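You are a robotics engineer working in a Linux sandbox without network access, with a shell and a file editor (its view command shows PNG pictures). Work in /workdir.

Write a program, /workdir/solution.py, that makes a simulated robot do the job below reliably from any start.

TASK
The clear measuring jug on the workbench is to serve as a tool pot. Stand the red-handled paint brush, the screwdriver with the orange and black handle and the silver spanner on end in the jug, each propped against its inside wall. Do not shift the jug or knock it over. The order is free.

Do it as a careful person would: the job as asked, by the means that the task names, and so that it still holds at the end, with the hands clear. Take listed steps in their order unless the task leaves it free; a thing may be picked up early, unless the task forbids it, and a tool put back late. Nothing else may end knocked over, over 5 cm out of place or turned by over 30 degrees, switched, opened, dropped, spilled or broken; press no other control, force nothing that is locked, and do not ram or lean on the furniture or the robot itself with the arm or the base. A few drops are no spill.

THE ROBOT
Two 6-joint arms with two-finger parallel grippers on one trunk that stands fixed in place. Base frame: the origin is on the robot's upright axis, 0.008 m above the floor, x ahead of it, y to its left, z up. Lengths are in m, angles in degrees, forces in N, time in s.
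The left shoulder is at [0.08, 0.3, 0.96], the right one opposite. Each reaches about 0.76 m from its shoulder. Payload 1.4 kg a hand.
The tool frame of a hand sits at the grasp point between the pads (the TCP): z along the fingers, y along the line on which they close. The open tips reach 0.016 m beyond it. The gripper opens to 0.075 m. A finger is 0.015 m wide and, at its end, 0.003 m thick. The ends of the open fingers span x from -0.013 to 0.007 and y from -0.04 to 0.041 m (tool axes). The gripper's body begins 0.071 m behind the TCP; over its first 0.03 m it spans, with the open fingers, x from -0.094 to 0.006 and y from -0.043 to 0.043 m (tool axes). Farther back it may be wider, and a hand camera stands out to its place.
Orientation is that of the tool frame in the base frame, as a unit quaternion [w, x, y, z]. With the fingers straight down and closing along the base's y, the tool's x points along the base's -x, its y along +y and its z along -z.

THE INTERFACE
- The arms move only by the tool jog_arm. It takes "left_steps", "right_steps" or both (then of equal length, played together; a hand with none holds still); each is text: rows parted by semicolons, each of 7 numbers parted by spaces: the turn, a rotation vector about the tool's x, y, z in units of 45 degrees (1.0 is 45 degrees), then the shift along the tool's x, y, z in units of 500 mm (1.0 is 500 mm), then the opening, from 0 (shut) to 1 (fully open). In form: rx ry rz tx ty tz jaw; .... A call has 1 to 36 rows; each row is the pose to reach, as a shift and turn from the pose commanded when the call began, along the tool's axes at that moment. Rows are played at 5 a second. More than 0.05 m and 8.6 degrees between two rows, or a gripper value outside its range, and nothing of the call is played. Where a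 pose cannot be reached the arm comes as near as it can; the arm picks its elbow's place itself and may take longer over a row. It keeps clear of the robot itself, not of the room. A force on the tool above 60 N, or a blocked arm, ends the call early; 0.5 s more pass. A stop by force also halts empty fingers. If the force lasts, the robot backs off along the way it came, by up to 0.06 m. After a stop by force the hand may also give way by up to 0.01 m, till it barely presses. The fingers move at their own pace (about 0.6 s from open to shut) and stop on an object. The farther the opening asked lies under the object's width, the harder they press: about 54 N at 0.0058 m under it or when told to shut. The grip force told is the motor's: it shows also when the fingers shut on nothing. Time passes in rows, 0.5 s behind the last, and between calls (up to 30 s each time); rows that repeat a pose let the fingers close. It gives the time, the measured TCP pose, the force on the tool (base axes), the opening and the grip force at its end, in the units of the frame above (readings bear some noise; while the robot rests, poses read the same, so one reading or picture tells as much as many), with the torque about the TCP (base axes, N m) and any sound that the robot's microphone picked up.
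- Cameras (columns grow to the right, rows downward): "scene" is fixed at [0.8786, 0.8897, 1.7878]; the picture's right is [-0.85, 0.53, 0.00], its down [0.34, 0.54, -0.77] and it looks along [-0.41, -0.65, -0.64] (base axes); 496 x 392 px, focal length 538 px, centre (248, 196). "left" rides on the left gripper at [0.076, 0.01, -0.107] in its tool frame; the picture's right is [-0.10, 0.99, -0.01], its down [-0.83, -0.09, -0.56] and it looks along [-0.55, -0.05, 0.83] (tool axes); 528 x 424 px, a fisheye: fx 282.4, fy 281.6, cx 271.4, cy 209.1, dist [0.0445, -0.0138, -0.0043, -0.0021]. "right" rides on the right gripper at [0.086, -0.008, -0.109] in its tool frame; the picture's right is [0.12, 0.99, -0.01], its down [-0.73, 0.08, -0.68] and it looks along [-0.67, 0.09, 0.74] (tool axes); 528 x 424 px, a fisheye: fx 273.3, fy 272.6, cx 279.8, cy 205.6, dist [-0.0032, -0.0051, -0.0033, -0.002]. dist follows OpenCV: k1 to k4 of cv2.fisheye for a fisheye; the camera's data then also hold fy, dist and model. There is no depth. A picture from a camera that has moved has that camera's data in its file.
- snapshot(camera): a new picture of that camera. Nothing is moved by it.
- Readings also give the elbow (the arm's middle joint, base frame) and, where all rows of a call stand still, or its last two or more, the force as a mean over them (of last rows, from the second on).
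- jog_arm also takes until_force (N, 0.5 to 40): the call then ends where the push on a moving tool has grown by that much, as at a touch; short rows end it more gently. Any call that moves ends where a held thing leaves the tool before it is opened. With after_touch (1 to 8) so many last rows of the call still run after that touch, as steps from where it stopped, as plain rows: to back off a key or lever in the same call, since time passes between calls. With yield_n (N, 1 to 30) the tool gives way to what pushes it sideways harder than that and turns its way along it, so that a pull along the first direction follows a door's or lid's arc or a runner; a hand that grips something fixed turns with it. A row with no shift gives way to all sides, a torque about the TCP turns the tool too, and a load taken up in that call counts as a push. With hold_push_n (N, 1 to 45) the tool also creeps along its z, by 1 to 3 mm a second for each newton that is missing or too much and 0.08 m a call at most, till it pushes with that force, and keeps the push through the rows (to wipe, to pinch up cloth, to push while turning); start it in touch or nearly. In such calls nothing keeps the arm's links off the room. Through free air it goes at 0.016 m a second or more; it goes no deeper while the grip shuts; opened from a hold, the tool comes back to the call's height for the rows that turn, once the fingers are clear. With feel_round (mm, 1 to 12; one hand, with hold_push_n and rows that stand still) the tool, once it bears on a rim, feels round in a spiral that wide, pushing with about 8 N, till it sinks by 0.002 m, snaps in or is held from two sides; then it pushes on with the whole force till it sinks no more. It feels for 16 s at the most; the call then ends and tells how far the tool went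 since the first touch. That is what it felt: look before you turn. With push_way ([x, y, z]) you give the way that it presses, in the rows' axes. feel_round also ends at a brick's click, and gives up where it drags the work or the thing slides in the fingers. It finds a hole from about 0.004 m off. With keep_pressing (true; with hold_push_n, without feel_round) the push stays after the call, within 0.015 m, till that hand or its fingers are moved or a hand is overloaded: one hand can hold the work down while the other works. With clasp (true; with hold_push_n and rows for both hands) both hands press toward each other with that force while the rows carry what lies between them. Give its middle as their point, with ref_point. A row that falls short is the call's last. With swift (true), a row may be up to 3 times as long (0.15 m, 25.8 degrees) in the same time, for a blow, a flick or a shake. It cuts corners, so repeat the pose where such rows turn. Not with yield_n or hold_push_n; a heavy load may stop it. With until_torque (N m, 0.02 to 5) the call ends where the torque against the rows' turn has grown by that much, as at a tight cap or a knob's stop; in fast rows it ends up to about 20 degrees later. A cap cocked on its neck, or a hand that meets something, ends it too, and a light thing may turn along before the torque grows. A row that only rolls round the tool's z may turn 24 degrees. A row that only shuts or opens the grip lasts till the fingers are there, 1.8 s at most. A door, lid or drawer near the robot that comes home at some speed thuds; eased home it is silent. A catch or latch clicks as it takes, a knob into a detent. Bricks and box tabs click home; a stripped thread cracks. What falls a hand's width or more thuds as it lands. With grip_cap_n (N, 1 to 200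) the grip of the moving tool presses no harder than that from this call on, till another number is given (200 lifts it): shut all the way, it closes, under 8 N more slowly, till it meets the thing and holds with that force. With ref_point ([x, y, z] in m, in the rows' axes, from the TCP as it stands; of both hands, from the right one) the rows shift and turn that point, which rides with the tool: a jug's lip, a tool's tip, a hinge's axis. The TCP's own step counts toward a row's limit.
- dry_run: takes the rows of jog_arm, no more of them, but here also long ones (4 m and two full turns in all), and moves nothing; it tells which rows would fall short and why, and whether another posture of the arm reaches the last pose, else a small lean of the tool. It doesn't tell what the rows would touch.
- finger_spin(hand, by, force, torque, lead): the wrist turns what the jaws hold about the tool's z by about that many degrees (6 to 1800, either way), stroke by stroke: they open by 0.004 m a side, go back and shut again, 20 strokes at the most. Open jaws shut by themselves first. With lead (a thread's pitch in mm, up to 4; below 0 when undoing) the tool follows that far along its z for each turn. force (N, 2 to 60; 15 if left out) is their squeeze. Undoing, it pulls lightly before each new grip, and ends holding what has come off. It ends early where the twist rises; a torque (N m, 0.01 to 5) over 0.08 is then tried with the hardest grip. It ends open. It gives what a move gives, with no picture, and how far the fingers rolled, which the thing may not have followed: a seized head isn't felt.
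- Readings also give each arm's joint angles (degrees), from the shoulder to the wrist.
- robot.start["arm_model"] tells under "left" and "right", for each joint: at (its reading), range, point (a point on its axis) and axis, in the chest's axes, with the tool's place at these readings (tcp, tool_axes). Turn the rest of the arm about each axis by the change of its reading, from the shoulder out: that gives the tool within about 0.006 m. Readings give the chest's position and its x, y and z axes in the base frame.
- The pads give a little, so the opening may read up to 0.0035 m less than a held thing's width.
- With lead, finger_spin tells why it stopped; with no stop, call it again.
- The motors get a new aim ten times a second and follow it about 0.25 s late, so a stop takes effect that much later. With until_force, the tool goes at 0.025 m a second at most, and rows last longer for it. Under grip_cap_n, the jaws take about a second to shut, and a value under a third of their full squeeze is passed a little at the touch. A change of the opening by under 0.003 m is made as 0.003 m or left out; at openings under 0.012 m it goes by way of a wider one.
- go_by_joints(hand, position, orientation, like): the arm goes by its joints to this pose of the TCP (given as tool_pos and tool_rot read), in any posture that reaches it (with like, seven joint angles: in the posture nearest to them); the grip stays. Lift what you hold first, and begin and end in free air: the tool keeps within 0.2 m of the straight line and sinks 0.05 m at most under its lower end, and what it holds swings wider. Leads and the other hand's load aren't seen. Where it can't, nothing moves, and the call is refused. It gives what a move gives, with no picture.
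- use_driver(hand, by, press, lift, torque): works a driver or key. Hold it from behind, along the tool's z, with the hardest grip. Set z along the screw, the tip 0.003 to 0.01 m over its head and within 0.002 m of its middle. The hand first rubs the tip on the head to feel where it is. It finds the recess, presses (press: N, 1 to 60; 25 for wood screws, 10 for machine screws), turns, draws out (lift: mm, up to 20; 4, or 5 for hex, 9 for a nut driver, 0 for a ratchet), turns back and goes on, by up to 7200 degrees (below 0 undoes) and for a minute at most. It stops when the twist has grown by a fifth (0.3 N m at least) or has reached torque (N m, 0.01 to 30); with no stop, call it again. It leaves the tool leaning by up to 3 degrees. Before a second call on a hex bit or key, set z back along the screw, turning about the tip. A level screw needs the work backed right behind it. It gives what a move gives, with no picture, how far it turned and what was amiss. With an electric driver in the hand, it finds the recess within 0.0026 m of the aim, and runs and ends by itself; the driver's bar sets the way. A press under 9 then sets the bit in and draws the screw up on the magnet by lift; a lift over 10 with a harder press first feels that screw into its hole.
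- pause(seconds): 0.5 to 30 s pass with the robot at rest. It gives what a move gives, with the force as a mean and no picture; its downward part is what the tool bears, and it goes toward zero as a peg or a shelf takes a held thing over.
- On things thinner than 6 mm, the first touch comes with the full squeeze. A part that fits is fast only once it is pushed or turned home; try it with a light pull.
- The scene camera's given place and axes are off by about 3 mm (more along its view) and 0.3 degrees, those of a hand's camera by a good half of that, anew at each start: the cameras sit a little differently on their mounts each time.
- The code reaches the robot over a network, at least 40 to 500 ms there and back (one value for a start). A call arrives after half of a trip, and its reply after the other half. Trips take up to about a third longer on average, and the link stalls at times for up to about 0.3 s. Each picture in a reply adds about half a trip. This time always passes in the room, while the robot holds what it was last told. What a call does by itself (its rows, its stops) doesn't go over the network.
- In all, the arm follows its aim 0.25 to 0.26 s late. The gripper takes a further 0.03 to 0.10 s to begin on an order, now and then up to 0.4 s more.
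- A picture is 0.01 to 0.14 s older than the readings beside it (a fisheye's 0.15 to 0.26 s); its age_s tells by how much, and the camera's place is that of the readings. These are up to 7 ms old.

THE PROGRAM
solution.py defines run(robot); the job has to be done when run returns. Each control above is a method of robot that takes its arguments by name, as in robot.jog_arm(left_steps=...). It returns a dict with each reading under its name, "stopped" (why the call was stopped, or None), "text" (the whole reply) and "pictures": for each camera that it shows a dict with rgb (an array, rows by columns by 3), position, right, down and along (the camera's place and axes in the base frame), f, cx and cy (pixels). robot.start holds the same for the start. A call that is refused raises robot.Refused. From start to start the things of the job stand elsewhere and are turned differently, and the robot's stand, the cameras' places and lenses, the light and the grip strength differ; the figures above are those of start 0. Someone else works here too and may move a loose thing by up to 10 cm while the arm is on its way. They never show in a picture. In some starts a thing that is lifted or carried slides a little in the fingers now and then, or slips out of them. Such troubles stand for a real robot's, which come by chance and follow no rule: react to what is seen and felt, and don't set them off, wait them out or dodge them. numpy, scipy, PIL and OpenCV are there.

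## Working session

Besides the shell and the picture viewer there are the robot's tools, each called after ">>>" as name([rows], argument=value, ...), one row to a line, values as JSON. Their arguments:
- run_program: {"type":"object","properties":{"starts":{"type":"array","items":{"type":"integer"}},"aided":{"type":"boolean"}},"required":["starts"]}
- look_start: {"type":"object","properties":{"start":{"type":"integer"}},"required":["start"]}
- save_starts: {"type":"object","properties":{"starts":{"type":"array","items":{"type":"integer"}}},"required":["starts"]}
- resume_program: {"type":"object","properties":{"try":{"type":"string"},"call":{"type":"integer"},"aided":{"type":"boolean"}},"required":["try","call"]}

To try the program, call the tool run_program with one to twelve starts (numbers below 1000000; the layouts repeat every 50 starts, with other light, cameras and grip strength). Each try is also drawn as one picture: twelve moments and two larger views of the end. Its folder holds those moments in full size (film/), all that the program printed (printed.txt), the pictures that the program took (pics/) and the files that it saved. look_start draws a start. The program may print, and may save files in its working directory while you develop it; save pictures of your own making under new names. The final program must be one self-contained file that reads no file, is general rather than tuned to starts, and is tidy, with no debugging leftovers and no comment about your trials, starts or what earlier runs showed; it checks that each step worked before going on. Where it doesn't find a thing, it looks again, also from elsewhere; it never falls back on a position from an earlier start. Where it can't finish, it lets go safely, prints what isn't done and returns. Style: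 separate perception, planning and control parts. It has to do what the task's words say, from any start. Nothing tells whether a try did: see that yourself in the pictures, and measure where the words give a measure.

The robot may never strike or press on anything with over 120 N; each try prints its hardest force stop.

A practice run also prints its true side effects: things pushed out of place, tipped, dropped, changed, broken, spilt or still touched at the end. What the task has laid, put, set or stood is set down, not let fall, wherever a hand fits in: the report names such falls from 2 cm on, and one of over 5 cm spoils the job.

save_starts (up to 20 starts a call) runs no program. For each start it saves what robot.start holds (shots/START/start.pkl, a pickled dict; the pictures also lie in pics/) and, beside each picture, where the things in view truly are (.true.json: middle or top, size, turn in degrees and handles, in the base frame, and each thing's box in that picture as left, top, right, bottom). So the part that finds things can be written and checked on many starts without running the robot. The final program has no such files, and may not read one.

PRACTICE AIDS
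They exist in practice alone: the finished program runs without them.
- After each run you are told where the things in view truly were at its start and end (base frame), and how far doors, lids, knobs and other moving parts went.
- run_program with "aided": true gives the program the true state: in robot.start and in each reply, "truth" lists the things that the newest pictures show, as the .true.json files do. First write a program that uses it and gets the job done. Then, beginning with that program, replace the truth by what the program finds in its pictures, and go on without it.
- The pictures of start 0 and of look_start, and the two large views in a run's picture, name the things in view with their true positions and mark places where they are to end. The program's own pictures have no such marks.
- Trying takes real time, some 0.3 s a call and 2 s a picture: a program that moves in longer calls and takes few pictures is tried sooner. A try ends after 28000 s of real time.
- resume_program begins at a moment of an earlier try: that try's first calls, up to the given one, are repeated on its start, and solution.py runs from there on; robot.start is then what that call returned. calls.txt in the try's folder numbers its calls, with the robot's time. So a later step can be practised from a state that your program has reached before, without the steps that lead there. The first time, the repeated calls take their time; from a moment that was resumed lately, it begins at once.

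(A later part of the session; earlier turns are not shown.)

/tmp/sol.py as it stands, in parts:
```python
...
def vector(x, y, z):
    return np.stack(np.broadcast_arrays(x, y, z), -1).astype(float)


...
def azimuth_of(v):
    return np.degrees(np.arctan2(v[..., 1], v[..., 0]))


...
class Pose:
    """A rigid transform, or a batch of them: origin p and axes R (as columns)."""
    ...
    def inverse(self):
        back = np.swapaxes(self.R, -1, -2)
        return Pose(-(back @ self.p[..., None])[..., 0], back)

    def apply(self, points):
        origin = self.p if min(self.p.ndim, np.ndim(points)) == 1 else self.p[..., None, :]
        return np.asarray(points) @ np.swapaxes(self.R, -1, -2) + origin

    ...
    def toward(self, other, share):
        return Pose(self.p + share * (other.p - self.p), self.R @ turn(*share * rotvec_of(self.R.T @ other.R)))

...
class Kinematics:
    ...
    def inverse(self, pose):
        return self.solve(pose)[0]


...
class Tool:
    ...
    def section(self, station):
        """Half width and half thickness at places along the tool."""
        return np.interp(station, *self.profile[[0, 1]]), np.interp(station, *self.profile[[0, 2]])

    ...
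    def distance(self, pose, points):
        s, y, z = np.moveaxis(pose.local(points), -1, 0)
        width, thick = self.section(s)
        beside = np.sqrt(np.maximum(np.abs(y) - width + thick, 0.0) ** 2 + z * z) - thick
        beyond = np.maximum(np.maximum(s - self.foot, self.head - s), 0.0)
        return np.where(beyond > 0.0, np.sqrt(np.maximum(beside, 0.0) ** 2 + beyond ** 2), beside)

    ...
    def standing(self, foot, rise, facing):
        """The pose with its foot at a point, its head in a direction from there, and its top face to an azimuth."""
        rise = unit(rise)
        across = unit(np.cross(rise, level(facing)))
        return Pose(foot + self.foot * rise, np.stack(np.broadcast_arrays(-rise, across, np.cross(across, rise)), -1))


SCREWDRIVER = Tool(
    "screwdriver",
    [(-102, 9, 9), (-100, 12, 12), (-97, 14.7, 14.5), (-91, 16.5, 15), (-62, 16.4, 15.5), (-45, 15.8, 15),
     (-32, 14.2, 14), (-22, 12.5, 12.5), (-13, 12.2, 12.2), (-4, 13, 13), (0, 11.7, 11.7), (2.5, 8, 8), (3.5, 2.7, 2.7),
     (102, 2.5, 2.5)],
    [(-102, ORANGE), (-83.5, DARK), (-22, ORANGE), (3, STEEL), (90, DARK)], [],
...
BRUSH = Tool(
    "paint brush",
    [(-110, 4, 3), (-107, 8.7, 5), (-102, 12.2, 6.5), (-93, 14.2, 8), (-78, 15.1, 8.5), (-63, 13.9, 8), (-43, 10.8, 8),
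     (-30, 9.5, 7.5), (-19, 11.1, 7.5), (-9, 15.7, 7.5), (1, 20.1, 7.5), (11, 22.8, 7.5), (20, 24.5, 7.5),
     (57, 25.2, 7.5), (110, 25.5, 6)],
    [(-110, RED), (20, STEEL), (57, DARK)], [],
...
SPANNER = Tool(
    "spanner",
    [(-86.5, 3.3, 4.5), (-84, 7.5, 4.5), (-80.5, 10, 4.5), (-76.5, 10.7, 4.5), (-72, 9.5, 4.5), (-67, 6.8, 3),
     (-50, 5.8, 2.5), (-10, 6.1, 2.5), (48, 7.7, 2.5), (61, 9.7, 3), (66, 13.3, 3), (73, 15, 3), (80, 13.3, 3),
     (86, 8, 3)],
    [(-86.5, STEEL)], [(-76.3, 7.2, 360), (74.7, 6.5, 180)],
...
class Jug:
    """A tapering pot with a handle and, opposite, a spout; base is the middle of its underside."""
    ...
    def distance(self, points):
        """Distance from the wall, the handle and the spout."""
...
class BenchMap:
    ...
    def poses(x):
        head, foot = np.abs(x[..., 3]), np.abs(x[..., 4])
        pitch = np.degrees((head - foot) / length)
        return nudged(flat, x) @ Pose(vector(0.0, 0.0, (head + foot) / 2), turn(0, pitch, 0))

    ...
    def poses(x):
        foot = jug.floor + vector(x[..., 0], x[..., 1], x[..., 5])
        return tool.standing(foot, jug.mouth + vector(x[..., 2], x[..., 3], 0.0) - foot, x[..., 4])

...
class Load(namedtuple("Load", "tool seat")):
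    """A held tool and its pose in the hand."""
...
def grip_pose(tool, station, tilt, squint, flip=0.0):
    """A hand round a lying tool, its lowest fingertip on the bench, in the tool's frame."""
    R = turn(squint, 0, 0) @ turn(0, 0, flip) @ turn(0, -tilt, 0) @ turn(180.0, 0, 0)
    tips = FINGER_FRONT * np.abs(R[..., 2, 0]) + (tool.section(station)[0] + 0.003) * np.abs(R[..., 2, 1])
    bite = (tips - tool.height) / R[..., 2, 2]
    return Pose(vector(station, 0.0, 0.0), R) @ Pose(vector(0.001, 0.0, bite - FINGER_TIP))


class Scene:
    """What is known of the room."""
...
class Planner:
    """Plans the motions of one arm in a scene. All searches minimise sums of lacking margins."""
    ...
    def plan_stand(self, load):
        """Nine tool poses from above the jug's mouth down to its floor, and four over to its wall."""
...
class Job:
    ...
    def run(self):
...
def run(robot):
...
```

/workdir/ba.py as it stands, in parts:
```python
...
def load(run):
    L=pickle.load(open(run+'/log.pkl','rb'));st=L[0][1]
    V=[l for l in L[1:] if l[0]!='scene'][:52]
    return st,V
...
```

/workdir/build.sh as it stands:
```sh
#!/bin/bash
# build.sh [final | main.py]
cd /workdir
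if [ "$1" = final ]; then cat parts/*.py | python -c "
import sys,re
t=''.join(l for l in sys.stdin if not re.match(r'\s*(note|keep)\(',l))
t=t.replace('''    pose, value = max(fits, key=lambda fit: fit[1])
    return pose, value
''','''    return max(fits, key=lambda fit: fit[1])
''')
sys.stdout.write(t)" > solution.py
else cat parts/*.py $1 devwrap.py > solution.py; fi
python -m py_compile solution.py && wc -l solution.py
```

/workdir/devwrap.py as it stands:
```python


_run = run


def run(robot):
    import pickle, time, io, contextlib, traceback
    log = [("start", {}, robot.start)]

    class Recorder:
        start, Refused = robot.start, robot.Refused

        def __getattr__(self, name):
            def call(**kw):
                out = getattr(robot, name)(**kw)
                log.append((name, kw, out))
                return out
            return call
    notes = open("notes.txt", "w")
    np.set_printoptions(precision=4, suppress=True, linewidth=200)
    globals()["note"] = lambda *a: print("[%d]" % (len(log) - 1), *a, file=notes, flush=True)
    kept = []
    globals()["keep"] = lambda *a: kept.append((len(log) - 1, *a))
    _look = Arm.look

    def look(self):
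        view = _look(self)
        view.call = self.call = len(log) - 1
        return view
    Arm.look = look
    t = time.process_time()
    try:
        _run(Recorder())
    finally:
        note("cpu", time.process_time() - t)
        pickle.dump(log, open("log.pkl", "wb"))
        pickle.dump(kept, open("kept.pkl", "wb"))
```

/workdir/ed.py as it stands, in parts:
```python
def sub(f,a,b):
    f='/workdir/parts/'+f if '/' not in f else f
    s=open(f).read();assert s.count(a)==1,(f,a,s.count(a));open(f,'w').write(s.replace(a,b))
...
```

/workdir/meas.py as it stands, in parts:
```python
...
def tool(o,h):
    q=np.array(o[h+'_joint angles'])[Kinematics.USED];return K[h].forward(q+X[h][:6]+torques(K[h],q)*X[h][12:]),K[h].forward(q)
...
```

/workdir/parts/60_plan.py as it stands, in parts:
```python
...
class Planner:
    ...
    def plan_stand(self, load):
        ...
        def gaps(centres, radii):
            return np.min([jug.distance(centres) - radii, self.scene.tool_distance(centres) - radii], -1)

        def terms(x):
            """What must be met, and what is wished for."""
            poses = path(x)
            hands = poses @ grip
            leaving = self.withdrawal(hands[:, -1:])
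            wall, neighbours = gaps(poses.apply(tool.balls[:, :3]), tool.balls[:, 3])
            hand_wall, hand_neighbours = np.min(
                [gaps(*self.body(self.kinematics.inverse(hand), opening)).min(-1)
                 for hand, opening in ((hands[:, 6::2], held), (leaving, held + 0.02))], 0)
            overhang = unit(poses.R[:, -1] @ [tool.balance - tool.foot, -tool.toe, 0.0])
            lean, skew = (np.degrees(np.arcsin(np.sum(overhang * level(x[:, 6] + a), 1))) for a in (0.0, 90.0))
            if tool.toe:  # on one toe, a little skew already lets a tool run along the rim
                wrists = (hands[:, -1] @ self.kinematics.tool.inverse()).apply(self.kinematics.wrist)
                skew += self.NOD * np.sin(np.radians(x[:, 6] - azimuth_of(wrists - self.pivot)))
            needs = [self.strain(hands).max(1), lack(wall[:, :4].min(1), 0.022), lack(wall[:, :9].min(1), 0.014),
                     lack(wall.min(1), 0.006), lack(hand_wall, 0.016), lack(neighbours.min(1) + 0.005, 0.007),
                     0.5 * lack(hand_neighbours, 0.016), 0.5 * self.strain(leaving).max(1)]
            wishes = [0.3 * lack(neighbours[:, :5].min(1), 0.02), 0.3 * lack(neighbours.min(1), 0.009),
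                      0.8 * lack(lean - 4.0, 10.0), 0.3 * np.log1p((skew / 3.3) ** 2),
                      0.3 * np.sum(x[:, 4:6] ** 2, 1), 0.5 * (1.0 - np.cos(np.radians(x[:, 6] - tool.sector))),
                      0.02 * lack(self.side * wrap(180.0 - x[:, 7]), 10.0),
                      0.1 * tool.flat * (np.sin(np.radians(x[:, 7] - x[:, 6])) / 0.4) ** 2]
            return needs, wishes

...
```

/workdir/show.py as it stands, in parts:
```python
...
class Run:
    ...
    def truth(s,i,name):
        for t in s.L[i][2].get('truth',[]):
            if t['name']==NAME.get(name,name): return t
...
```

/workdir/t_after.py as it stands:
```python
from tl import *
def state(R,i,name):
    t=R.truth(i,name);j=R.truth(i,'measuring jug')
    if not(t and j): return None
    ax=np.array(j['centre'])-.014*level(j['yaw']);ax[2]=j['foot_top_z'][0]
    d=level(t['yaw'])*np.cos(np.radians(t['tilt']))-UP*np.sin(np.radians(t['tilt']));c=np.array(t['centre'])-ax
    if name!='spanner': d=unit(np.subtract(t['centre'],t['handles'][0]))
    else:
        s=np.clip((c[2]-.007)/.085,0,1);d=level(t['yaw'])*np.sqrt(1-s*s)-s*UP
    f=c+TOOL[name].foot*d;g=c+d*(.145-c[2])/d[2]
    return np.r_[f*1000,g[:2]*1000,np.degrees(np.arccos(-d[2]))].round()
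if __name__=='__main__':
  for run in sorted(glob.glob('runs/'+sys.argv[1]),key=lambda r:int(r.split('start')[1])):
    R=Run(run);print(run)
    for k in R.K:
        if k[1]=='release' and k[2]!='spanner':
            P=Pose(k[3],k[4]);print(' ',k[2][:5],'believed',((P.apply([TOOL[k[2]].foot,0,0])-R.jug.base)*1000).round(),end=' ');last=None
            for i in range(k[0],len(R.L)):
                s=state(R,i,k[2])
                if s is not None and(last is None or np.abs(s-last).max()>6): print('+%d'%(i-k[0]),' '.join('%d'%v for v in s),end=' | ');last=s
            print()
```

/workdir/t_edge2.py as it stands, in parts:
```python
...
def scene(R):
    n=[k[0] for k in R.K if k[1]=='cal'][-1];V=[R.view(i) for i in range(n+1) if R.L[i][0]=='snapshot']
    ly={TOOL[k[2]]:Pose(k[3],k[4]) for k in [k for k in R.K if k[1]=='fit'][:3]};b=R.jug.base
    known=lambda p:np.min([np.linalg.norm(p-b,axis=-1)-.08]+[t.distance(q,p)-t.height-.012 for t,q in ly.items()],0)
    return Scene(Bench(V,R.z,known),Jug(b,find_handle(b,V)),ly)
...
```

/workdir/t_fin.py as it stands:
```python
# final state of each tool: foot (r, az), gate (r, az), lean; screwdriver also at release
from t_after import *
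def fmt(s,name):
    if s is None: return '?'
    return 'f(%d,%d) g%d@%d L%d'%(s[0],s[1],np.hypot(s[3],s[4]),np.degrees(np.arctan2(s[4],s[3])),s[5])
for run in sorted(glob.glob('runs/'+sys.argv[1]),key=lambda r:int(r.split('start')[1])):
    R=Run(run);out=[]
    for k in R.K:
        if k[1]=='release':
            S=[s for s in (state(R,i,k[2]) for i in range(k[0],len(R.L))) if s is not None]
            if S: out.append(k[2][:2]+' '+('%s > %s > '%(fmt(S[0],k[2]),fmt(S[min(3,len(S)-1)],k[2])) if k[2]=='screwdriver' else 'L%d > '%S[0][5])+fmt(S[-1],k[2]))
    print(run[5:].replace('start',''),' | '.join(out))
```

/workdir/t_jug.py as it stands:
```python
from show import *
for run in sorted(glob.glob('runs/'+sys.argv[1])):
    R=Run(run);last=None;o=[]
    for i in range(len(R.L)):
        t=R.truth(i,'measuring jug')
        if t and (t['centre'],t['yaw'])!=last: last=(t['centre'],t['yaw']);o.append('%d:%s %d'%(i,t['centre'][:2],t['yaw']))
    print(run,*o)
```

View /workdir/runs/034_start286/film.png

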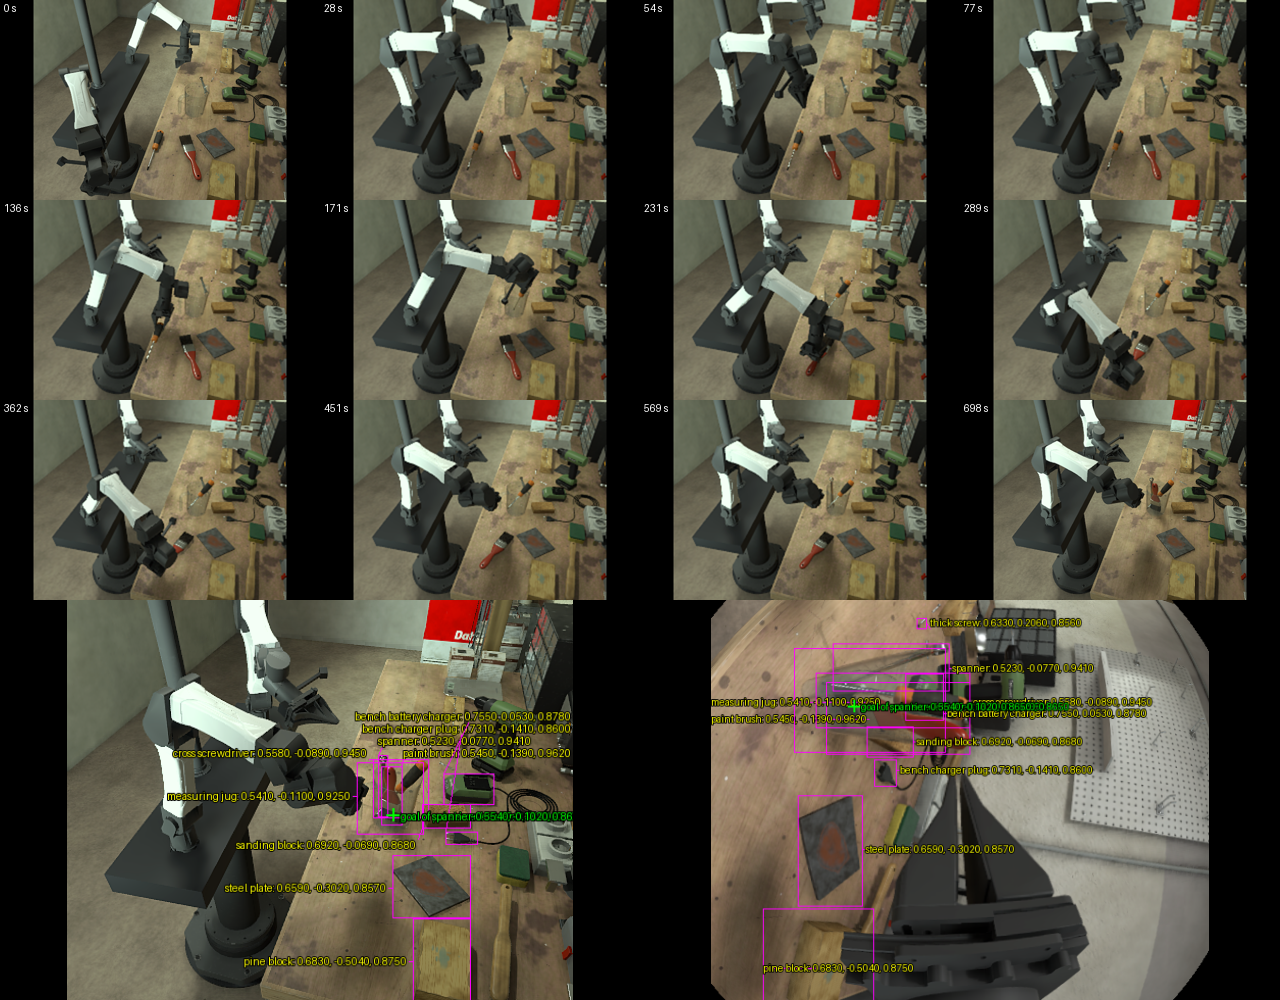

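```bash
cd /workdir && cat > t_pen.py <<'E'
from show import *
import time
def pen(tool,path,sc):
    m=1
    for o,p in sc.standing.items():
        s=np.linspace(o.head+.003,o.foot-.003,150);P=p.apply(vector(s,0,0));r=o.section(s)[1]
        s2=np.linspace(tool.head+.003,tool.foot-.003,150)
        for k in range(len(path.p)-1):
            for f in (0,.33,.66,1):
                q=path[k].toward(path[k+1],f)
                m=min(m,(tool.distance(q,P)-r).min(),(o.distance(p,q.apply(vector(s2,0,0)))-tool.section(s2)[1]).min())
    return m
if __name__=='__main__':
    R=Run('runs/034_start286');sc=Scene(None,Jug(R.jug.base,-139.),{})
    k=[k for k in R.K if k[1]=='fit' and k[2]=='screwdriver' and k[0]<=102][-1];sc.standing[SCREWDRIVER]=Pose(k[3],k[4])
    sol.note=print;pl=Planner(R.C['right'],sc);t=time.time()
    c,path=pl.plan_stand(Load(BRUSH,grip_pose(BRUSH,BRUSH.hold,12.,0.).inverse()));print(c,time.time()-t,pen(BRUSH,path,sc))
E
python t_pen.py; grep -n 'local(' parts/*.py | cut -c1-150
```

```text
stand paint brush [  -0.008   -0.006   -0.013   -0.017   -0.047   -0.067 -136.036 -135.812] [0.   0.02 0.   0.   0.   0.19 0.   0.  ] [0.01 0.38 0.01 0.01 0.   0.15 0.   0.  ]
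0.19206166655453155 2.720197916030884 -0.009887637240163786
parts/10_geometry.py:98:    def local(self, points):
parts/20_models.py:84:        s, y, z = np.moveaxis(pose.local(points), -1, 0)
parts/20_models.py:143:        x, y, z = np.moveaxis(Pose(self.base, turn(0, 0, self.handle or 0.0)).local(points), -1, 0)
parts/30_view.py:100:        x, y, z = np.moveaxis(self.pose.local(points), -1, 0)
parts/40_find.py:134:    eye = flat.local(views[0].pose.p)
parts/60_plan.py:18:        return self.seat.local(PADS)[0]
parts/70_control.py:103:        note("touch", (1000 * np.array(heights)).round(1), "off", (1000 * goal.local(self.pose.p)).round(1))
parts/80_job.py:210:        note("sight", tool.name, round(value, 2), (1000 * known.local(pose.p)[:2]).round(1), pose.gap(known)[1].round(1))
parts/80_job.py:247:        along = self.scene.lying[tool].local(arm.pose.p)[0] - plan.grip.p[0]
```

```bash
cd /workdir && python t_fin.py '0[23]*' 2>/dev/null > fin_all.txt; grep -oE '> f\([-0-9,]*\) g[0-9]*@[-0-9]* L[0-9]* >' fin_all.txt | tr -d '>' | tr '\n' ';' | cut -c1-2500
cat > t_pen2.py <<'E'
# replay of brush and spanner plans with the stances seen in earlier runs
from t_pen import *
from multiprocessing import Pool
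def one(run):
    try: R=Run(run)
    except Exception: return []
    out=[]
    t=[R.truth(i,'measuring jug') for i in range(40)];t=[x for x in t if x]
    if not t: return []
    rel=[k for k in R.K if k[1]=='release'];done=[]
    for k in rel:
        tool=TOOL[k[2]]
        if done and tool not in done:
            sc=Scene(None,Jug(R.jug.base,t[0]['yaw']),{})
            for o in done:
                f=[f for f in R.K if f[1]=='fit' and f[2]==o.name and f[0]<=k[0]][-1];sc.standing[o]=Pose(f[3],f[4])
            pl=Planner(R.C['left' if tool is SPANNER else 'right'],sc)
            c,path=pl.plan_stand(Load(tool,grip_pose(tool,tool.hold,12.,0.).inverse()))
            out.append((run[5:].replace('start',''),tool.name[:2],round(c,2),round(1000*pen(tool,path,sc),1),round(azimuth_of(-path[-1].R[:,0]))))
        done.append(tool)
    return out
if __name__=='__main__':
    res=sum(Pool(2,maxtasksperchild=3).map(one,sorted(glob.glob('runs/'+sys.argv[1])),1),[])
    pickle.dump(res,open(sys.argv[2],'wb'))
    print(len(res),'pen<-3:',[tuple(map(str,r)) for r in res if r[3]<-3]);print('cost>.6',[tuple(map(str,r)) for r in res if r[2]>.6])
E
echo; ls -d runs/0[123]*/log.pkl | wc -l; time python t_pen2.py '0[123]*' pen_old.pkl
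```

```text
 f(-54,-13) g39@23 L35 ;

112
213 pen<-3: [('017_36', 'pa', '0.19', '-10.0', '-135')]
cost>.6 []
real	3m4.090s
user	4m37.118s
sys	1m16.153s
```

```bash
cd /workdir && python - <<'E'
from ed import *
sub('60_plan.py','''            wall, neighbours = gaps(poses.apply(tool.balls[:, :3]), tool.balls[:, 3])
''','''            wall, neighbours = gaps(poses.apply(tool.balls[:, :3]), tool.balls[:, 3])
            for other, stance in self.scene.standing.items():  # a thin neighbour would fit between the tool's balls
                spine = other.balls[other.balls[:, 1] == 0.0]
                centres = (poses.inverse() @ stance).apply(spine[:, :3])
                neighbours = np.minimum(neighbours, np.min(tool.distance(Pose(), centres) - spine[:, 3], -1))
''')
E
./build.sh; python t_pen.py; python t_jug.py '017_start36'; time python t_pen2.py '0[123]*' pen_new.pkl; python - <<'E'
import pickle
a,b=(pickle.load(open(f'/workdir/pen_{n}.pkl','rb')) for n in ('old','new'))
for x,y in zip(a,b):
    if abs((x[4]-y[4]+180)%360-180)>25 or abs(x[2]-y[2])>.2 or y[3]<0: print(*x,'->',*y[2:])
E
```

```text
1809 solution.py
stand paint brush [   0.007   -0.009    0.022   -0.02    -0.148   -0.115  -49.192 -218.477] [0.   0.17 0.02 0.   0.   0.   0.   0.  ] [0.18 0.11 0.04 0.   0.01 0.12 0.47 0.02]
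0.1700812175298641 3.20086932182312 0.003390081589303052
runs/017_start36 0:[0.535, -0.124] -139 92:[0.535, -0.124] -138
213 pen<-3: []
cost>.6 []
014_18 sp 0.14 -0.6 91 -> 0.13 -0.9 96
017_36 pa 0.19 -10.0 -135 -> 0.17 3.3 -49
020_121 sp 0.12 -0.2 136 -> 0.11 -0.7 134
real	3m39.460s
user	5m31.774s
sys	1m27.591s
```

```bash
cd /workdir && grep -n 'thin neighbour' parts/60_plan.py solution.py && ./build.sh && df -h /workdir | tail -1 && ls runs | tail -3
```

```text
parts/60_plan.py:279:            for other, stance in self.scene.standing.items():  # a thin neighbour would fit between the tool's balls
solution.py:1161:            for other, stance in self.scene.standing.items():  # a thin neighbour would fit between the tool's balls
1809 solution.py
/dev/vda        252G   13G   69G  16% /
034_start289
034_start293
034_start298
```

>>> run_program(starts=[286,236,290,291,292,294,295,297], aided=true)

```text
start 286: the program ran to its end; ended at 455 s after 257 calls; force stops 0; side effects: none; picture: runs/035_start286/film.png
truly, at the start (base frame, m): paint brush middle [0.56, -0.399, 0.861], turned 112.0 degrees; measuring jug middle [0.535, -0.124, 0.925], turned -139.0 degrees; cross screwdriver middle [0.402, -0.405, 0.868], turned -93.0 degrees; spanner middle [0.583, 0.127, 0.856], turned -74.0 degrees; thick screw middle [0.633, 0.206, 0.856], turned 77.0 degrees; thick screw middle [0.651, 0.296, 0.856], turned -97.0 degrees; thick screw middle [0.701, 0.177, 0.856], turned -33.0 degrees; middle workbench drawer middle [0.688, 0.177, 0.713], slid to 0.0 (shut 0.0, open 0.515); left started screw middle [0.721, 0.505, 0.909], slid to 0.0 (shut 0.0, open 0.022); driver chuck middle [0.765, 0.243, 1.043], turned to 0.0 degrees (shut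 0.0, open 360.0); bench battery charger middle [0.755, 0.053, 0.878], turned -85.0 degrees; driver trigger middle [0.817, 0.199, 0.999], slid to -0.0 (shut 0.0, open 0.007)
truly, at the end (base frame, m): paint brush middle [0.574, -0.144, 0.965], turned 133.0 degrees; measuring jug middle [0.534, -0.122, 0.925], turned -137.0 degrees; cross screwdriver middle [0.546, -0.1, 0.944], turned -152.0 degrees; spanner middle [0.514, -0.089, 0.941], turned -57.0 degrees; steel plate middle [0.659, -0.302, 0.857], turned -52.0 degrees; sanding block middle [0.692, -0.069, 0.868], turned 13.0 degrees; bench charger plug middle [0.731, -0.141, 0.86], turned -93.0 degrees; pine block middle [0.683, -0.504, 0.875], turned -93.0 degrees; thick screw middle [0.633, 0.206, 0.856], turned 77.0 degrees; bench battery charger middle [0.755, 0.053, 0.878], turned -85.0 degrees
truly, parts that move: middle workbench drawer slides from 0 (shut) to 515 (open) mm: 0 at the start, 0 to 0 on the way, 0 at the end; left started screw slides from 0 (shut) to 22 (open) mm: 0 at the start, 0 to 0 on the way, 0 at the end; driver chuck turns from 0 (shut) to 360 (open) degrees: 0 at the start, 0 to 0 on the way, 0 at the end; driver trigger slides from 0 (shut) to 7 (open) mm: -0 at the start, -0 to -0 on the way, -0 at the end; right started screw slides from 0 (shut) to 22 (open) mm: 0 at the start, 0 to 0 on the way, 0 at the end; middle started screw slides from 0 (shut) to 22 (open) mm: 0 at the start, 0 to 0 on the way, 0 at the end; driver pack gauge button slides from 0 (shut) to 2 (open) mm: -0 at the start, -0 to -0 on the way, -0 at the end; right workbench drawer slides from 0 (shut) to 515 (open) mm: 0 at the start, 0 to 0 on the way, 0 at the end
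paint brush: the right arm was stopped (stopped in row 10 (right hand): the held thing left the tool; the commanded pose is now the measured one)
All three tools stand in the jug

start 236: the program ran to its end; ended at 334 s after 242 calls; force stops 0; side effects: none; picture: runs/035_start236/film.png
truly, at the start (base frame, m): paint brush middle [0.56, -0.399, 0.861], turned 112.0 degrees; measuring jug middle [0.535, -0.124, 0.925], turned -139.0 degrees; cross screwdriver middle [0.402, -0.405, 0.868], turned -93.0 degrees; spanner middle [0.583, 0.127, 0.856], turned -74.0 degrees; thick screw middle [0.651, 0.296, 0.856], turned -97.0 degrees; thick screw middle [0.633, 0.206, 0.856], turned 77.0 degrees; right started screw middle [0.713, 0.366, 0.909], slid to 0.0 (shut 0.0, open 0.022); thick screw middle [0.701, 0.177, 0.856], turned -33.0 degrees; middle workbench drawer middle [0.688, 0.177, 0.713], slid to 0.0 (shut 0.0, open 0.515); left started screw middle [0.721, 0.505, 0.909], slid to 0.0 (shut 0.0, open 0.022); driver chuck middle [0.765, 0.243, 1.043], turned to 0.0 degrees (shut 0.0, open 360.0); bench battery charger middle [0.755, 0.053, 0.878], turned -85.0 degrees; driver trigger middle [0.817, 0.199, 0.999], slid to -0.0 (shut 0.0, open 0.007)
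truly, at the end (base frame, m): paint brush middle [0.53, -0.153, 0.964], turned 62.0 degrees; measuring jug middle [0.534, -0.124, 0.925], turned -139.0 degrees; cross screwdriver middle [0.546, -0.097, 0.944], turned -157.0 degrees; spanner middle [0.516, -0.084, 0.942], turned -63.0 degrees; steel plate middle [0.659, -0.302, 0.857], turned -52.0 degrees; sanding block middle [0.692, -0.069, 0.868], turned 13.0 degrees; bench charger plug middle [0.731, -0.141, 0.86], turned -93.0 degrees; pine block middle [0.683, -0.504, 0.875], turned -93.0 degrees; thick screw middle [0.633, 0.206, 0.856], turned 77.0 degrees; bench battery charger middle [0.755, 0.053, 0.878], turned -85.0 degrees
truly, parts that move: right started screw slides from 0 (shut) to 22 (open) mm: 0 at the start, 0 to 0 on the way, 0 at the end; middle workbench drawer slides from 0 (shut) to 515 (open) mm: 0 at the start, 0 to 0 on the way, 0 at the end; left started screw slides from 0 (shut) to 22 (open) mm: 0 at the start, 0 to 0 on the way, 0 at the end; driver chuck turns from 0 (shut) to 360 (open) degrees: 0 at the start, 0 to 0 on the way, 0 at the end; driver trigger slides from 0 (shut) to 7 (open) mm: -0 at the start, -0 to -0 on the way, -0 at the end; middle started screw slides from 0 (shut) to 22 (open) mm: 0 at the start, 0 to 0 on the way, 0 at the end; driver pack gauge button slides from 0 (shut) to 2 (open) mm: -0 at the start, -0 to -0 on the way, -0 at the end; right workbench drawer slides from 0 (shut) to 515 (open) mm: 0 at the start, 0 to 0 on the way, 0 at the end
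All three tools stand in the jug

start 290: the program ran to its end; ended at 392 s after 290 calls; force stops 0; side effects: none; picture: runs/035_start290/film.png
truly, at the start (base frame, m): paint brush middle [0.533, -0.218, 0.86], turned -108.0 degrees; measuring jug middle [0.509, 0.028, 0.924], turned 69.0 degrees; cross screwdriver middle [0.398, -0.255, 0.867], turned -113.0 degrees; spanner middle [0.573, 0.26, 0.855], turned -139.0 degrees; pine block middle [0.602, -0.442, 0.873], turned -124.0 degrees; thick screw middle [0.658, 0.248, 0.855], turned 64.0 degrees; steel plate middle [0.662, -0.226, 0.855], turned -99.0 degrees; thick screw middle [0.696, 0.314, 0.855], turned -75.0 degrees; right workbench drawer middle [0.646, -0.223, 0.711], slid to 0.0 (shut 0.0, open 0.515); thick screw middle [0.741, 0.252, 0.855], turned -63.0 degrees; middle workbench drawer middle [0.701, 0.237, 0.711], slid to 0.0 (shut 0.0, open 0.515); right started screw middle [0.739, 0.424, 0.908], slid to 0.0 (shut 0.0, open 0.022); wire brush middle [0.766, -0.373, 0.871], turned -113.0 degrees; middle started screw middle [0.747, 0.493, 0.908], slid to 0.0 (shut 0.0, open 0.022); bench battery charger middle [0.759, 0.109, 0.876], turned -89.0 degrees; bench charger plug middle [0.742, -0.063, 0.858], turned -91.0 degrees
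truly, at the end (base frame, m): paint brush middle [0.494, -0.024, 0.959], turned 79.0 degrees; measuring jug middle [0.508, 0.028, 0.924], turned 69.0 degrees; cross screwdriver middle [0.506, 0.021, 0.946], turned -174.0 degrees; spanner middle [0.483, 0.051, 0.941], turned -69.0 degrees; steel plate middle [0.662, -0.226, 0.855], turned -99.0 degrees; sanding block middle [0.697, -0.004, 0.866], turned 3.0 degrees; bench charger plug middle [0.742, -0.063, 0.858], turned -91.0 degrees; thick screw middle [0.658, 0.248, 0.855], turned 64.0 degrees; pine block middle [0.602, -0.442, 0.873], turned -124.0 degrees
truly, parts that move: right workbench drawer slides from 0 (shut) to 515 (open) mm: 0 at the start, 0 to 0 on the way, 0 at the end; middle workbench drawer slides from 0 (shut) to 515 (open) mm: 0 at the start, 0 to 0 on the way, 0 at the end; right started screw slides from 0 (shut) to 22 (open) mm: 0 at the start, 0 to 0 on the way, 0 at the end; middle started screw slides from 0 (shut) to 22 (open) mm: 0 at the start, 0 to 0 on the way, 0 at the end; driver chuck turns from 0 (shut) to 360 (open) degrees: 0 at the start, 0 to 0 on the way, 0 at the end; driver trigger slides from 0 (shut) to 7 (open) mm: -0 at the start, -0 to -0 on the way, -0 at the end; left started screw slides from 0 (shut) to 22 (open) mm: 0 at the start, 0 to 0 on the way, 0 at the end; driver pack gauge button slides from 0 (shut) to 2 (open) mm: -0 at the start, -0 to -0 on the way, -0 at the end
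paint brush: the right arm was stopped (stopped in row 10 (right hand): the held thing left the tool; the commanded pose is now the measured one)
All three tools stand in the jug

start 291: the program ran to its end; ended at 315 s after 222 calls; force stops 0; side effects: none; picture: runs/035_start291/film.png
truly, at the start (base frame, m): paint brush middle [0.532, -0.173, 0.877], turned 96.0 degrees; measuring jug middle [0.497, 0.019, 0.941], turned 4.0 degrees; cross screwdriver middle [0.458, -0.244, 0.884], turned -88.0 degrees; spanner middle [0.452, 0.214, 0.872], turned 59.0 degrees; thick screw middle [0.56, 0.302, 0.871], turned -47.0 degrees; thick screw middle [0.604, 0.369, 0.871], turned -105.0 degrees; thick screw middle [0.655, 0.253, 0.871], turned 26.0 degrees; middle workbench drawer middle [0.614, 0.278, 0.728], slid to 0.0 (shut 0.0, open 0.515); steel plate middle [0.676, -0.227, 0.872], turned -80.0 degrees; pine block middle [0.668, -0.413, 0.89], turned -90.0 degrees; right started screw middle [0.616, 0.469, 0.925], slid to 0.0 (shut 0.0, open 0.022); right workbench drawer middle [0.646, -0.184, 0.728], slid to 0.0 (shut 0.0, open 0.515); driver chuck middle [0.637, 0.347, 1.058], turned to 0.0 degrees (shut 0.0, open 360.0); bench battery charger middle [0.695, 0.164, 0.893], turned -78.0 degrees; sanding block middle [0.666, 0.046, 0.883], turned 4.0 degrees; driver battery pack middle [0.72, 0.321, 0.888], turned 72.0 degrees
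truly, at the end (base frame, m): paint brush middle [0.462, -0.017, 0.979], turned 69.0 degrees; measuring jug middle [0.497, 0.019, 0.941], turned 4.0 degrees; cross screwdriver middle [0.507, 0.021, 0.972], turned -163.0 degrees; spanner middle [0.464, 0.055, 0.958], turned -70.0 degrees; thick screw middle [0.56, 0.302, 0.871], turned -47.0 degrees; bench charger plug middle [0.672, -0.029, 0.875], turned -99.0 degrees; steel plate middle [0.676, -0.227, 0.872], turned -80.0 degrees; driver chuck middle [0.637, 0.347, 1.058], turned to 0.0 degrees (shut 0.0, open 360.0); sanding block middle [0.666, 0.046, 0.883], turned 4.0 degrees; thick screw middle [0.655, 0.253, 0.871], turned 26.0 degrees; bench battery charger middle [0.695, 0.164, 0.893], turned -78.0 degrees
truly, parts that move: middle workbench drawer slides from 0 (shut) to 515 (open) mm: 0 at the start, 0 to 0 on the way, 0 at the end; right started screw slides from 0 (shut) to 22 (open) mm: 0 at the start, 0 to 0 on the way, 0 at the end; right workbench drawer slides from 0 (shut) to 515 (open) mm: 0 at the start, 0 to 0 on the way, 0 at the end; driver chuck turns from 0 (shut) to 360 (open) degrees: 0 at the start, 0 to 0 on the way, 0 at the end; driver trigger slides from 0 (shut) to 7 (open) mm: -0 at the start, -0 to -0 on the way, -0 at the end; middle started screw slides from 0 (shut) to 22 (open) mm: 0 at the start, 0 to 0 on the way, 0 at the end; left started screw slides from 0 (shut) to 22 (open) mm: 0 at the start, 0 to 0 on the way, 0 at the end; driver pack gauge button slides from 0 (shut) to 2 (open) mm: -0 at the start, -0 to -0 on the way, -0 at the end
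All three tools stand in the jug

start 292: the program ran to its end; ended at 338 s after 235 calls; force stops 0; side effects: none; picture: runs/035_start292/film.png
truly, at the start (base frame, m): paint brush middle [0.53, -0.267, 0.862], turned 127.0 degrees; measuring jug middle [0.457, 0.078, 0.926], turned 34.0 degrees; cross screwdriver middle [0.408, -0.209, 0.869], turned -94.0 degrees; spanner middle [0.412, 0.229, 0.857], turned 179.0 degrees; thick screw middle [0.558, 0.337, 0.856], turned 11.0 degrees; thick screw middle [0.538, 0.392, 0.856], turned -62.0 degrees; thick screw middle [0.619, 0.368, 0.856], turned 14.0 degrees; pine block middle [0.686, -0.311, 0.875], turned -73.0 degrees; bench battery charger middle [0.682, 0.224, 0.878], turned -78.0 degrees; steel plate middle [0.63, -0.11, 0.857], turned -81.0 degrees; sanding block middle [0.63, 0.102, 0.868], turned 6.0 degrees; right started screw middle [0.604, 0.529, 0.91], slid to 0.0 (shut 0.0, open 0.022); middle started screw middle [0.599, 0.599, 0.91], slid to 0.0 (shut 0.0, open 0.022); driver chuck middle [0.702, 0.435, 1.043], turned to 0.0 degrees (shut 0.0, open 360.0); bench charger plug middle [0.658, 0.016, 0.86], turned -92.0 degrees; driver battery pack middle [0.78, 0.397, 0.873], turned 64.0 degrees
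truly, at the end (base frame, m): paint brush middle [0.439, 0.027, 0.965], turned 82.0 degrees; measuring jug middle [0.455, 0.077, 0.926], turned 35.0 degrees; cross screwdriver middle [0.446, 0.074, 0.947], turned -168.0 degrees; spanner middle [0.422, 0.1, 0.941], turned -62.0 degrees; steel plate middle [0.63, -0.11, 0.857], turned -81.0 degrees; thick screw middle [0.558, 0.337, 0.856], turned 11.0 degrees; bench charger plug middle [0.658, 0.016, 0.86], turned -92.0 degrees; sanding block middle [0.63, 0.102, 0.868], turned 6.0 degrees; thick screw middle [0.538, 0.392, 0.856], turned -62.0 degrees
truly, parts that move: right started screw slides from 0 (shut) to 22 (open) mm: 0 at the start, 0 to 0 on the way, 0 at the end; middle started screw slides from 0 (shut) to 22 (open) mm: 0 at the start, 0 to 0 on the way, 0 at the end; driver chuck turns from 0 (shut) to 360 (open) degrees: 0 at the start, 0 to 0 on the way, 0 at the end; driver trigger slides from 0 (shut) to 7 (open) mm: -0 at the start, -0 to -0 on the way, -0 at the end; left started screw slides from 0 (shut) to 22 (open) mm: 0 at the start, 0 to 0 on the way, 0 at the end; driver pack gauge button slides from 0 (shut) to 2 (open) mm: -0 at the start, -0 to -0 on the way, -0 at the end; bench grinder switch turns from -7 (shut) to 7 (open) degrees: -7 at the start, -7 to -7 on the way, -7 at the end; bench grinder wheels turns from 0 (shut) to 180 (open) degrees: 0 at the start, 0 to 0 on the way, 0 at the end
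All three tools stand in the jug

start 294: the program ran to its end; ended at 380 s after 269 calls; force stops 0; side effects: none; picture: runs/035_start294/film.png
truly, at the start (base frame, m): paint brush middle [0.535, -0.345, 0.864], turned 113.0 degrees; measuring jug middle [0.501, 0.036, 0.928], turned 96.0 degrees; cross screwdriver middle [0.409, -0.232, 0.871], turned 84.0 degrees; spanner middle [0.5, 0.211, 0.86], turned -160.0 degrees; thick screw middle [0.636, 0.27, 0.859], turned -93.0 degrees; thick screw middle [0.645, 0.18, 0.859], turned 7.0 degrees; right started screw middle [0.71, 0.422, 0.913], slid to 0.0 (shut 0.0, open 0.022); thick screw middle [0.733, 0.25, 0.859], turned -61.0 degrees; middle workbench drawer middle [0.685, 0.233, 0.716], slid to 0.0 (shut 0.0, open 0.515); middle started screw middle [0.713, 0.492, 0.913], slid to 0.0 (shut 0.0, open 0.022); steel plate middle [0.693, -0.215, 0.86], turned -81.0 degrees; bench battery charger middle [0.753, 0.11, 0.881], turned -85.0 degrees; pine block middle [0.69, -0.411, 0.878], turned -96.0 degrees; right workbench drawer middle [0.665, -0.23, 0.716], slid to 0.0 (shut 0.0, open 0.515); driver chuck middle [0.77, 0.264, 1.046], turned to 0.0 degrees (shut 0.0, open 360.0); left started screw middle [0.716, 0.562, 0.913], slid to 0.0 (shut 0.0, open 0.022)
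truly, at the end (base frame, m): paint brush middle [0.495, -0.023, 0.967], turned 75.0 degrees; measuring jug middle [0.5, 0.036, 0.928], turned 96.0 degrees; cross screwdriver middle [0.504, 0.022, 0.95], turned -167.0 degrees; spanner middle [0.48, 0.056, 0.945], turned -62.0 degrees; steel plate middle [0.693, -0.215, 0.86], turned -81.0 degrees; bench charger plug middle [0.705, -0.066, 0.863], turned -98.0 degrees; thick screw middle [0.645, 0.18, 0.859], turned 7.0 degrees; sanding block middle [0.711, -0.004, 0.871], turned -3.0 degrees; thick screw middle [0.636, 0.27, 0.859], turned -93.0 degrees
truly, parts that move: right started screw slides from 0 (shut) to 22 (open) mm: 0 at the start, 0 to 0 on the way, 0 at the end; middle workbench drawer slides from 0 (shut) to 515 (open) mm: 0 at the start, 0 to 0 on the way, 0 at the end; middle started screw slides from 0 (shut) to 22 (open) mm: 0 at the start, 0 to 0 on the way, 0 at the end; right workbench drawer slides from 0 (shut) to 515 (open) mm: 0 at the start, 0 to 0 on the way, 0 at the end; driver chuck turns from 0 (shut) to 360 (open) degrees: 0 at the start, 0 to 0 on the way, 0 at the end; left started screw slides from 0 (shut) to 22 (open) mm: 0 at the start, 0 to 0 on the way, 0 at the end; driver trigger slides from 0 (shut) to 7 (open) mm: -0 at the start, -0 to -0 on the way, -0 at the end; driver pack gauge button slides from 0 (shut) to 2 (open) mm: -0 at the start, -0 to -0 on the way, -0 at the end
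All three tools stand in the jug

start 295: the program ran to its end; ended at 445 s after 265 calls; force stops 0; side effects: none; picture: runs/035_start295/film.png
truly, at the start (base frame, m): paint brush middle [0.5, -0.283, 0.862], turned -62.0 degrees; measuring jug middle [0.512, 0.002, 0.926], turned 91.0 degrees; cross screwdriver middle [0.406, -0.277, 0.869], turned -90.0 degrees; spanner middle [0.433, 0.183, 0.857], turned -52.0 degrees; thick screw middle [0.621, 0.243, 0.857], turned -10.0 degrees; thick screw middle [0.643, 0.28, 0.857], turned -24.0 degrees; thick screw middle [0.673, 0.332, 0.857], turned -105.0 degrees; middle workbench drawer middle [0.657, 0.246, 0.714], slid to 0.0 (shut 0.0, open 0.515); right started screw middle [0.686, 0.435, 0.91], slid to 0.0 (shut 0.0, open 0.022); driver chuck middle [0.691, 0.293, 1.044], turned to 0.0 degrees (shut 0.0, open 360.0); steel plate middle [0.647, -0.238, 0.858], turned -79.0 degrees; middle started screw middle [0.691, 0.504, 0.91], slid to 0.0 (shut 0.0, open 0.022); pine block middle [0.646, -0.442, 0.876], turned -100.0 degrees; bench battery charger middle [0.721, 0.122, 0.879], turned -86.0 degrees; right workbench drawer middle [0.624, -0.216, 0.714], slid to 0.0 (shut 0.0, open 0.515); driver trigger middle [0.752, 0.264, 1.0], slid to -0.0 (shut 0.0, open 0.007)
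truly, at the end (base frame, m): paint brush middle [0.498, -0.047, 0.962], turned 60.0 degrees; measuring jug middle [0.512, 0.002, 0.926], turned 91.0 degrees; cross screwdriver middle [0.538, -0.006, 0.958], turned -170.0 degrees; spanner middle [0.491, 0.025, 0.944], turned -74.0 degrees; steel plate middle [0.647, -0.238, 0.858], turned -79.0 degrees; bench charger plug middle [0.664, -0.085, 0.861], turned -61.0 degrees; sanding block middle [0.675, 0.01, 0.869], turned -3.0 degrees; thick screw middle [0.621, 0.243, 0.857], turned -10.0 degrees; driver chuck middle [0.691, 0.293, 1.044], turned to 0.0 degrees (shut 0.0, open 360.0); pine block middle [0.646, -0.442, 0.876], turned -100.0 degrees; thick screw middle [0.643, 0.28, 0.857], turned -24.0 degrees; bench battery charger middle [0.721, 0.122, 0.879], turned -86.0 degrees; sponge middle [0.79, -0.144, 0.87]
truly, parts that move: middle workbench drawer slides from 0 (shut) to 515 (open) mm: 0 at the start, 0 to 0 on the way, 0 at the end; right started screw slides from 0 (shut) to 22 (open) mm: 0 at the start, 0 to 0 on the way, 0 at the end; driver chuck turns from 0 (shut) to 360 (open) degrees: 0 at the start, 0 to 0 on the way, 0 at the end; middle started screw slides from 0 (shut) to 22 (open) mm: 0 at the start, 0 to 0 on the way, 0 at the end; right workbench drawer slides from 0 (shut) to 515 (open) mm: 0 at the start, 0 to 0 on the way, 0 at the end; driver trigger slides from 0 (shut) to 7 (open) mm: -0 at the start, -0 to -0 on the way, -0 at the end; left started screw slides from 0 (shut) to 22 (open) mm: 0 at the start, 0 to 0 on the way, 0 at the end; driver pack gauge button slides from 0 (shut) to 2 (open) mm: -0 at the start, -0 to -0 on the way, -0 at the end
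All three tools stand in the jug

start 297: the program ran to its end; ended at 347 s after 241 calls; force stops 0; side effects: none; picture: runs/035_start297/film.png
truly, at the start (base frame, m): paint brush middle [0.58, -0.237, 0.878], turned -76.0 degrees; measuring jug middle [0.525, 0.043, 0.942], turned -78.0 degrees; cross screwdriver middle [0.463, -0.301, 0.885], turned 109.0 degrees; spanner middle [0.463, 0.242, 0.873], turned -152.0 degrees; thick screw middle [0.572, 0.364, 0.872], turned -78.0 degrees; thick screw middle [0.592, 0.283, 0.872], turned 52.0 degrees; thick screw middle [0.628, 0.357, 0.872], turned -19.0 degrees; middle workbench drawer middle [0.639, 0.292, 0.729], slid to 0.0 (shut 0.0, open 0.515); right started screw middle [0.634, 0.483, 0.926], slid to 0.0 (shut 0.0, open 0.022); middle started screw middle [0.626, 0.553, 0.926], slid to 0.0 (shut 0.0, open 0.022); driver chuck middle [0.675, 0.362, 1.059], turned to 0.0 degrees (shut 0.0, open 360.0); pine block middle [0.717, -0.345, 0.891], turned -86.0 degrees; bench battery charger middle [0.725, 0.182, 0.894], turned -76.0 degrees; right workbench drawer middle [0.691, -0.168, 0.729], slid to 0.0 (shut 0.0, open 0.515); steel plate middle [0.718, -0.143, 0.873], turned -96.0 degrees; driver battery pack middle [0.752, 0.322, 0.889], turned 63.0 degrees
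truly, at the end (base frame, m): paint brush middle [0.508, 0.02, 0.979], turned 65.0 degrees; measuring jug middle [0.525, 0.043, 0.942], turned -78.0 degrees; cross screwdriver middle [0.549, 0.061, 0.974], turned -166.0 degrees; spanner middle [0.489, 0.082, 0.959], turned -58.0 degrees; thick screw middle [0.592, 0.283, 0.872], turned 52.0 degrees; steel plate middle [0.718, -0.143, 0.873], turned -96.0 degrees; thick screw middle [0.572, 0.364, 0.872], turned -78.0 degrees; sanding block middle [0.701, 0.063, 0.884], turned 6.0 degrees; driver chuck middle [0.675, 0.362, 1.059], turned to 0.0 degrees (shut 0.0, open 360.0); bench charger plug middle [0.741, -0.035, 0.876], turned -81.0 degrees; thick screw middle [0.628, 0.357, 0.872], turned -19.0 degrees; bench battery charger middle [0.725, 0.182, 0.894], turned -76.0 degrees; driver trigger middle [0.735, 0.33, 1.015], slid to -0.0 (shut 0.0, open 0.007); pine block middle [0.717, -0.345, 0.891], turned -86.0 degrees
truly, parts that move: middle workbench drawer slides from 0 (shut) to 515 (open) mm: 0 at the start, 0 to 0 on the way, 0 at the end; right started screw slides from 0 (shut) to 22 (open) mm: 0 at the start, 0 to 0 on the way, 0 at the end; middle started screw slides from 0 (shut) to 22 (open) mm: 0 at the start, 0 to 0 on the way, 0 at the end; driver chuck turns from 0 (shut) to 360 (open) degrees: 0 at the start, 0 to 0 on the way, 0 at the end; right workbench drawer slides from 0 (shut) to 515 (open) mm: 0 at the start, 0 to 0 on the way, 0 at the end; driver trigger slides from 0 (shut) to 7 (open) mm: -0 at the start, -0 to -0 on the way, -0 at the end; left started screw slides from 0 (shut) to 22 (open) mm: 0 at the start, 0 to 0 on the way, 0 at the end; driver pack gauge button slides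 from 0 (shut) to 2 (open) mm: -0 at the start, -0 to -0 on the way, -0 at the end
All three tools stand in the jug
```

```bash
cd /workdir && python t_fin.py '03[45]*' | sed -E 's/sc f\([^>]*>[^>]*> /sc /' ; python - <<'E'
import json,glob
for f in sorted(glob.glob('/workdir/runs/035_start295/log.pkl')):
    import pickle
    L=pickle.load(open(f,'rb'));last=None
    for i,l in enumerate(L):
        for t in l[2].get('truth',[]):
            if 'plug' in t['name'] and (last is None or abs(t['yaw']-last)>1): last=t['yaw'];print(i,t['centre'],t['yaw'])
E
rm -rf parts_v8; cp -r parts parts_v8; ./build.sh final; grep -nE '\.call\b|note\(|keep\(|truth|open\(|pickle|DEBUG' solution.py; awk 'length>120' solution.py; cp solution.py final_v8.py; python -m pyflakes solution.py 2>&1 | head
```

```text
035_236 sc f(-52,-4) g48@41 L35 | pa L9 > f(-3,-16) g48@-111 L13 | sp L15 > f(-18,11) g56@129 L15
034_253 sc f(-4,1) g37@-32 L17 | pa L15 > f(-2,-5) g48@-126 L17 | sp L0 > f(-18,11) g63@131 L18
034_271 sc f(-8,1) g39@1 L19 | pa L12 > f(-5,-12) g49@-117 L15 | sp L12 > f(-12,12) g54@129 L15
034_276 sc f(-6,-2) g38@7 L18 | pa L12 > f(1,-13) g48@-104 L15 | sp L12 > f(-16,7) g53@136 L15
034_277 sc f(-43,9) g45@-3 L32 | pa L9 > f(-1,-20) g50@-101 L12 | sp L15 > f(-10,11) g51@116 L15
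035_286 sc f(-52,-16) g48@39 L36 | pa L10 > f(14,-16) g49@-46 L11 | sp L15 > f(-16,2) g55@135 L18
034_286 sc f(-54,-1) g48@28 L36 | sp L15 > f(-16,4) g57@134 L18 | pa L9 > f(2,-3) g48@-104 L18
034_289 sc f(-53,-15) g36@12 L34 | pa L11 > f(0,-16) g50@-94 L14 | sp L15 > f(-13,5) g56@135 L18
035_290 sc f(-55,1) g39@13 L35 | pa L10 > f(0,1) g54@-102 L22 | sp L12 > f(-13,19) g52@117 L12
035_291 sc f(-7,-6) g37@10 L18 | pa L12 > f(-11,-9) g49@-119 L15 | sp L12 > f(-13,20) g53@115 L12
035_292 sc f(-53,-6) g37@18 L34 | pa L10 > f(-1,-18) g49@-96 L13 | sp L12 > f(-9,8) g55@122 L18
034_293 sc f(1,38) g37@-64 L27 | pa L17 > f(16,26) g53@-138 L31 | sp L12 > f(-26,7) g54@145 L12
035_294 sc f(-53,-13) g36@12 L34 | pa L9 > f(0,-18) g54@-99 L15 | sp L12 > f(-11,14) g55@121 L15
035_295 sc f(-3,1) g38@11 L17 | pa L12 > f(5,-2) g51@-114 L20 | sp L12 > f(-16,19) g55@117 L12
035_297 sc f(-2,-3) g39@10 L17 | pa L13 > f(-2,-9) g49@-111 L16 | sp L12 > f(-23,10) g53@138 L12
034_298 sc f(-38,13) g36@-20 L28 | pa L12 > f(9,11) g48@-98 L24 | sp L12 > f(-8,18) g56@108 L15
2 [0.664, -0.085, 0.861] -61.0
1748 solution.py
python3.13: No module named pyflakes
```

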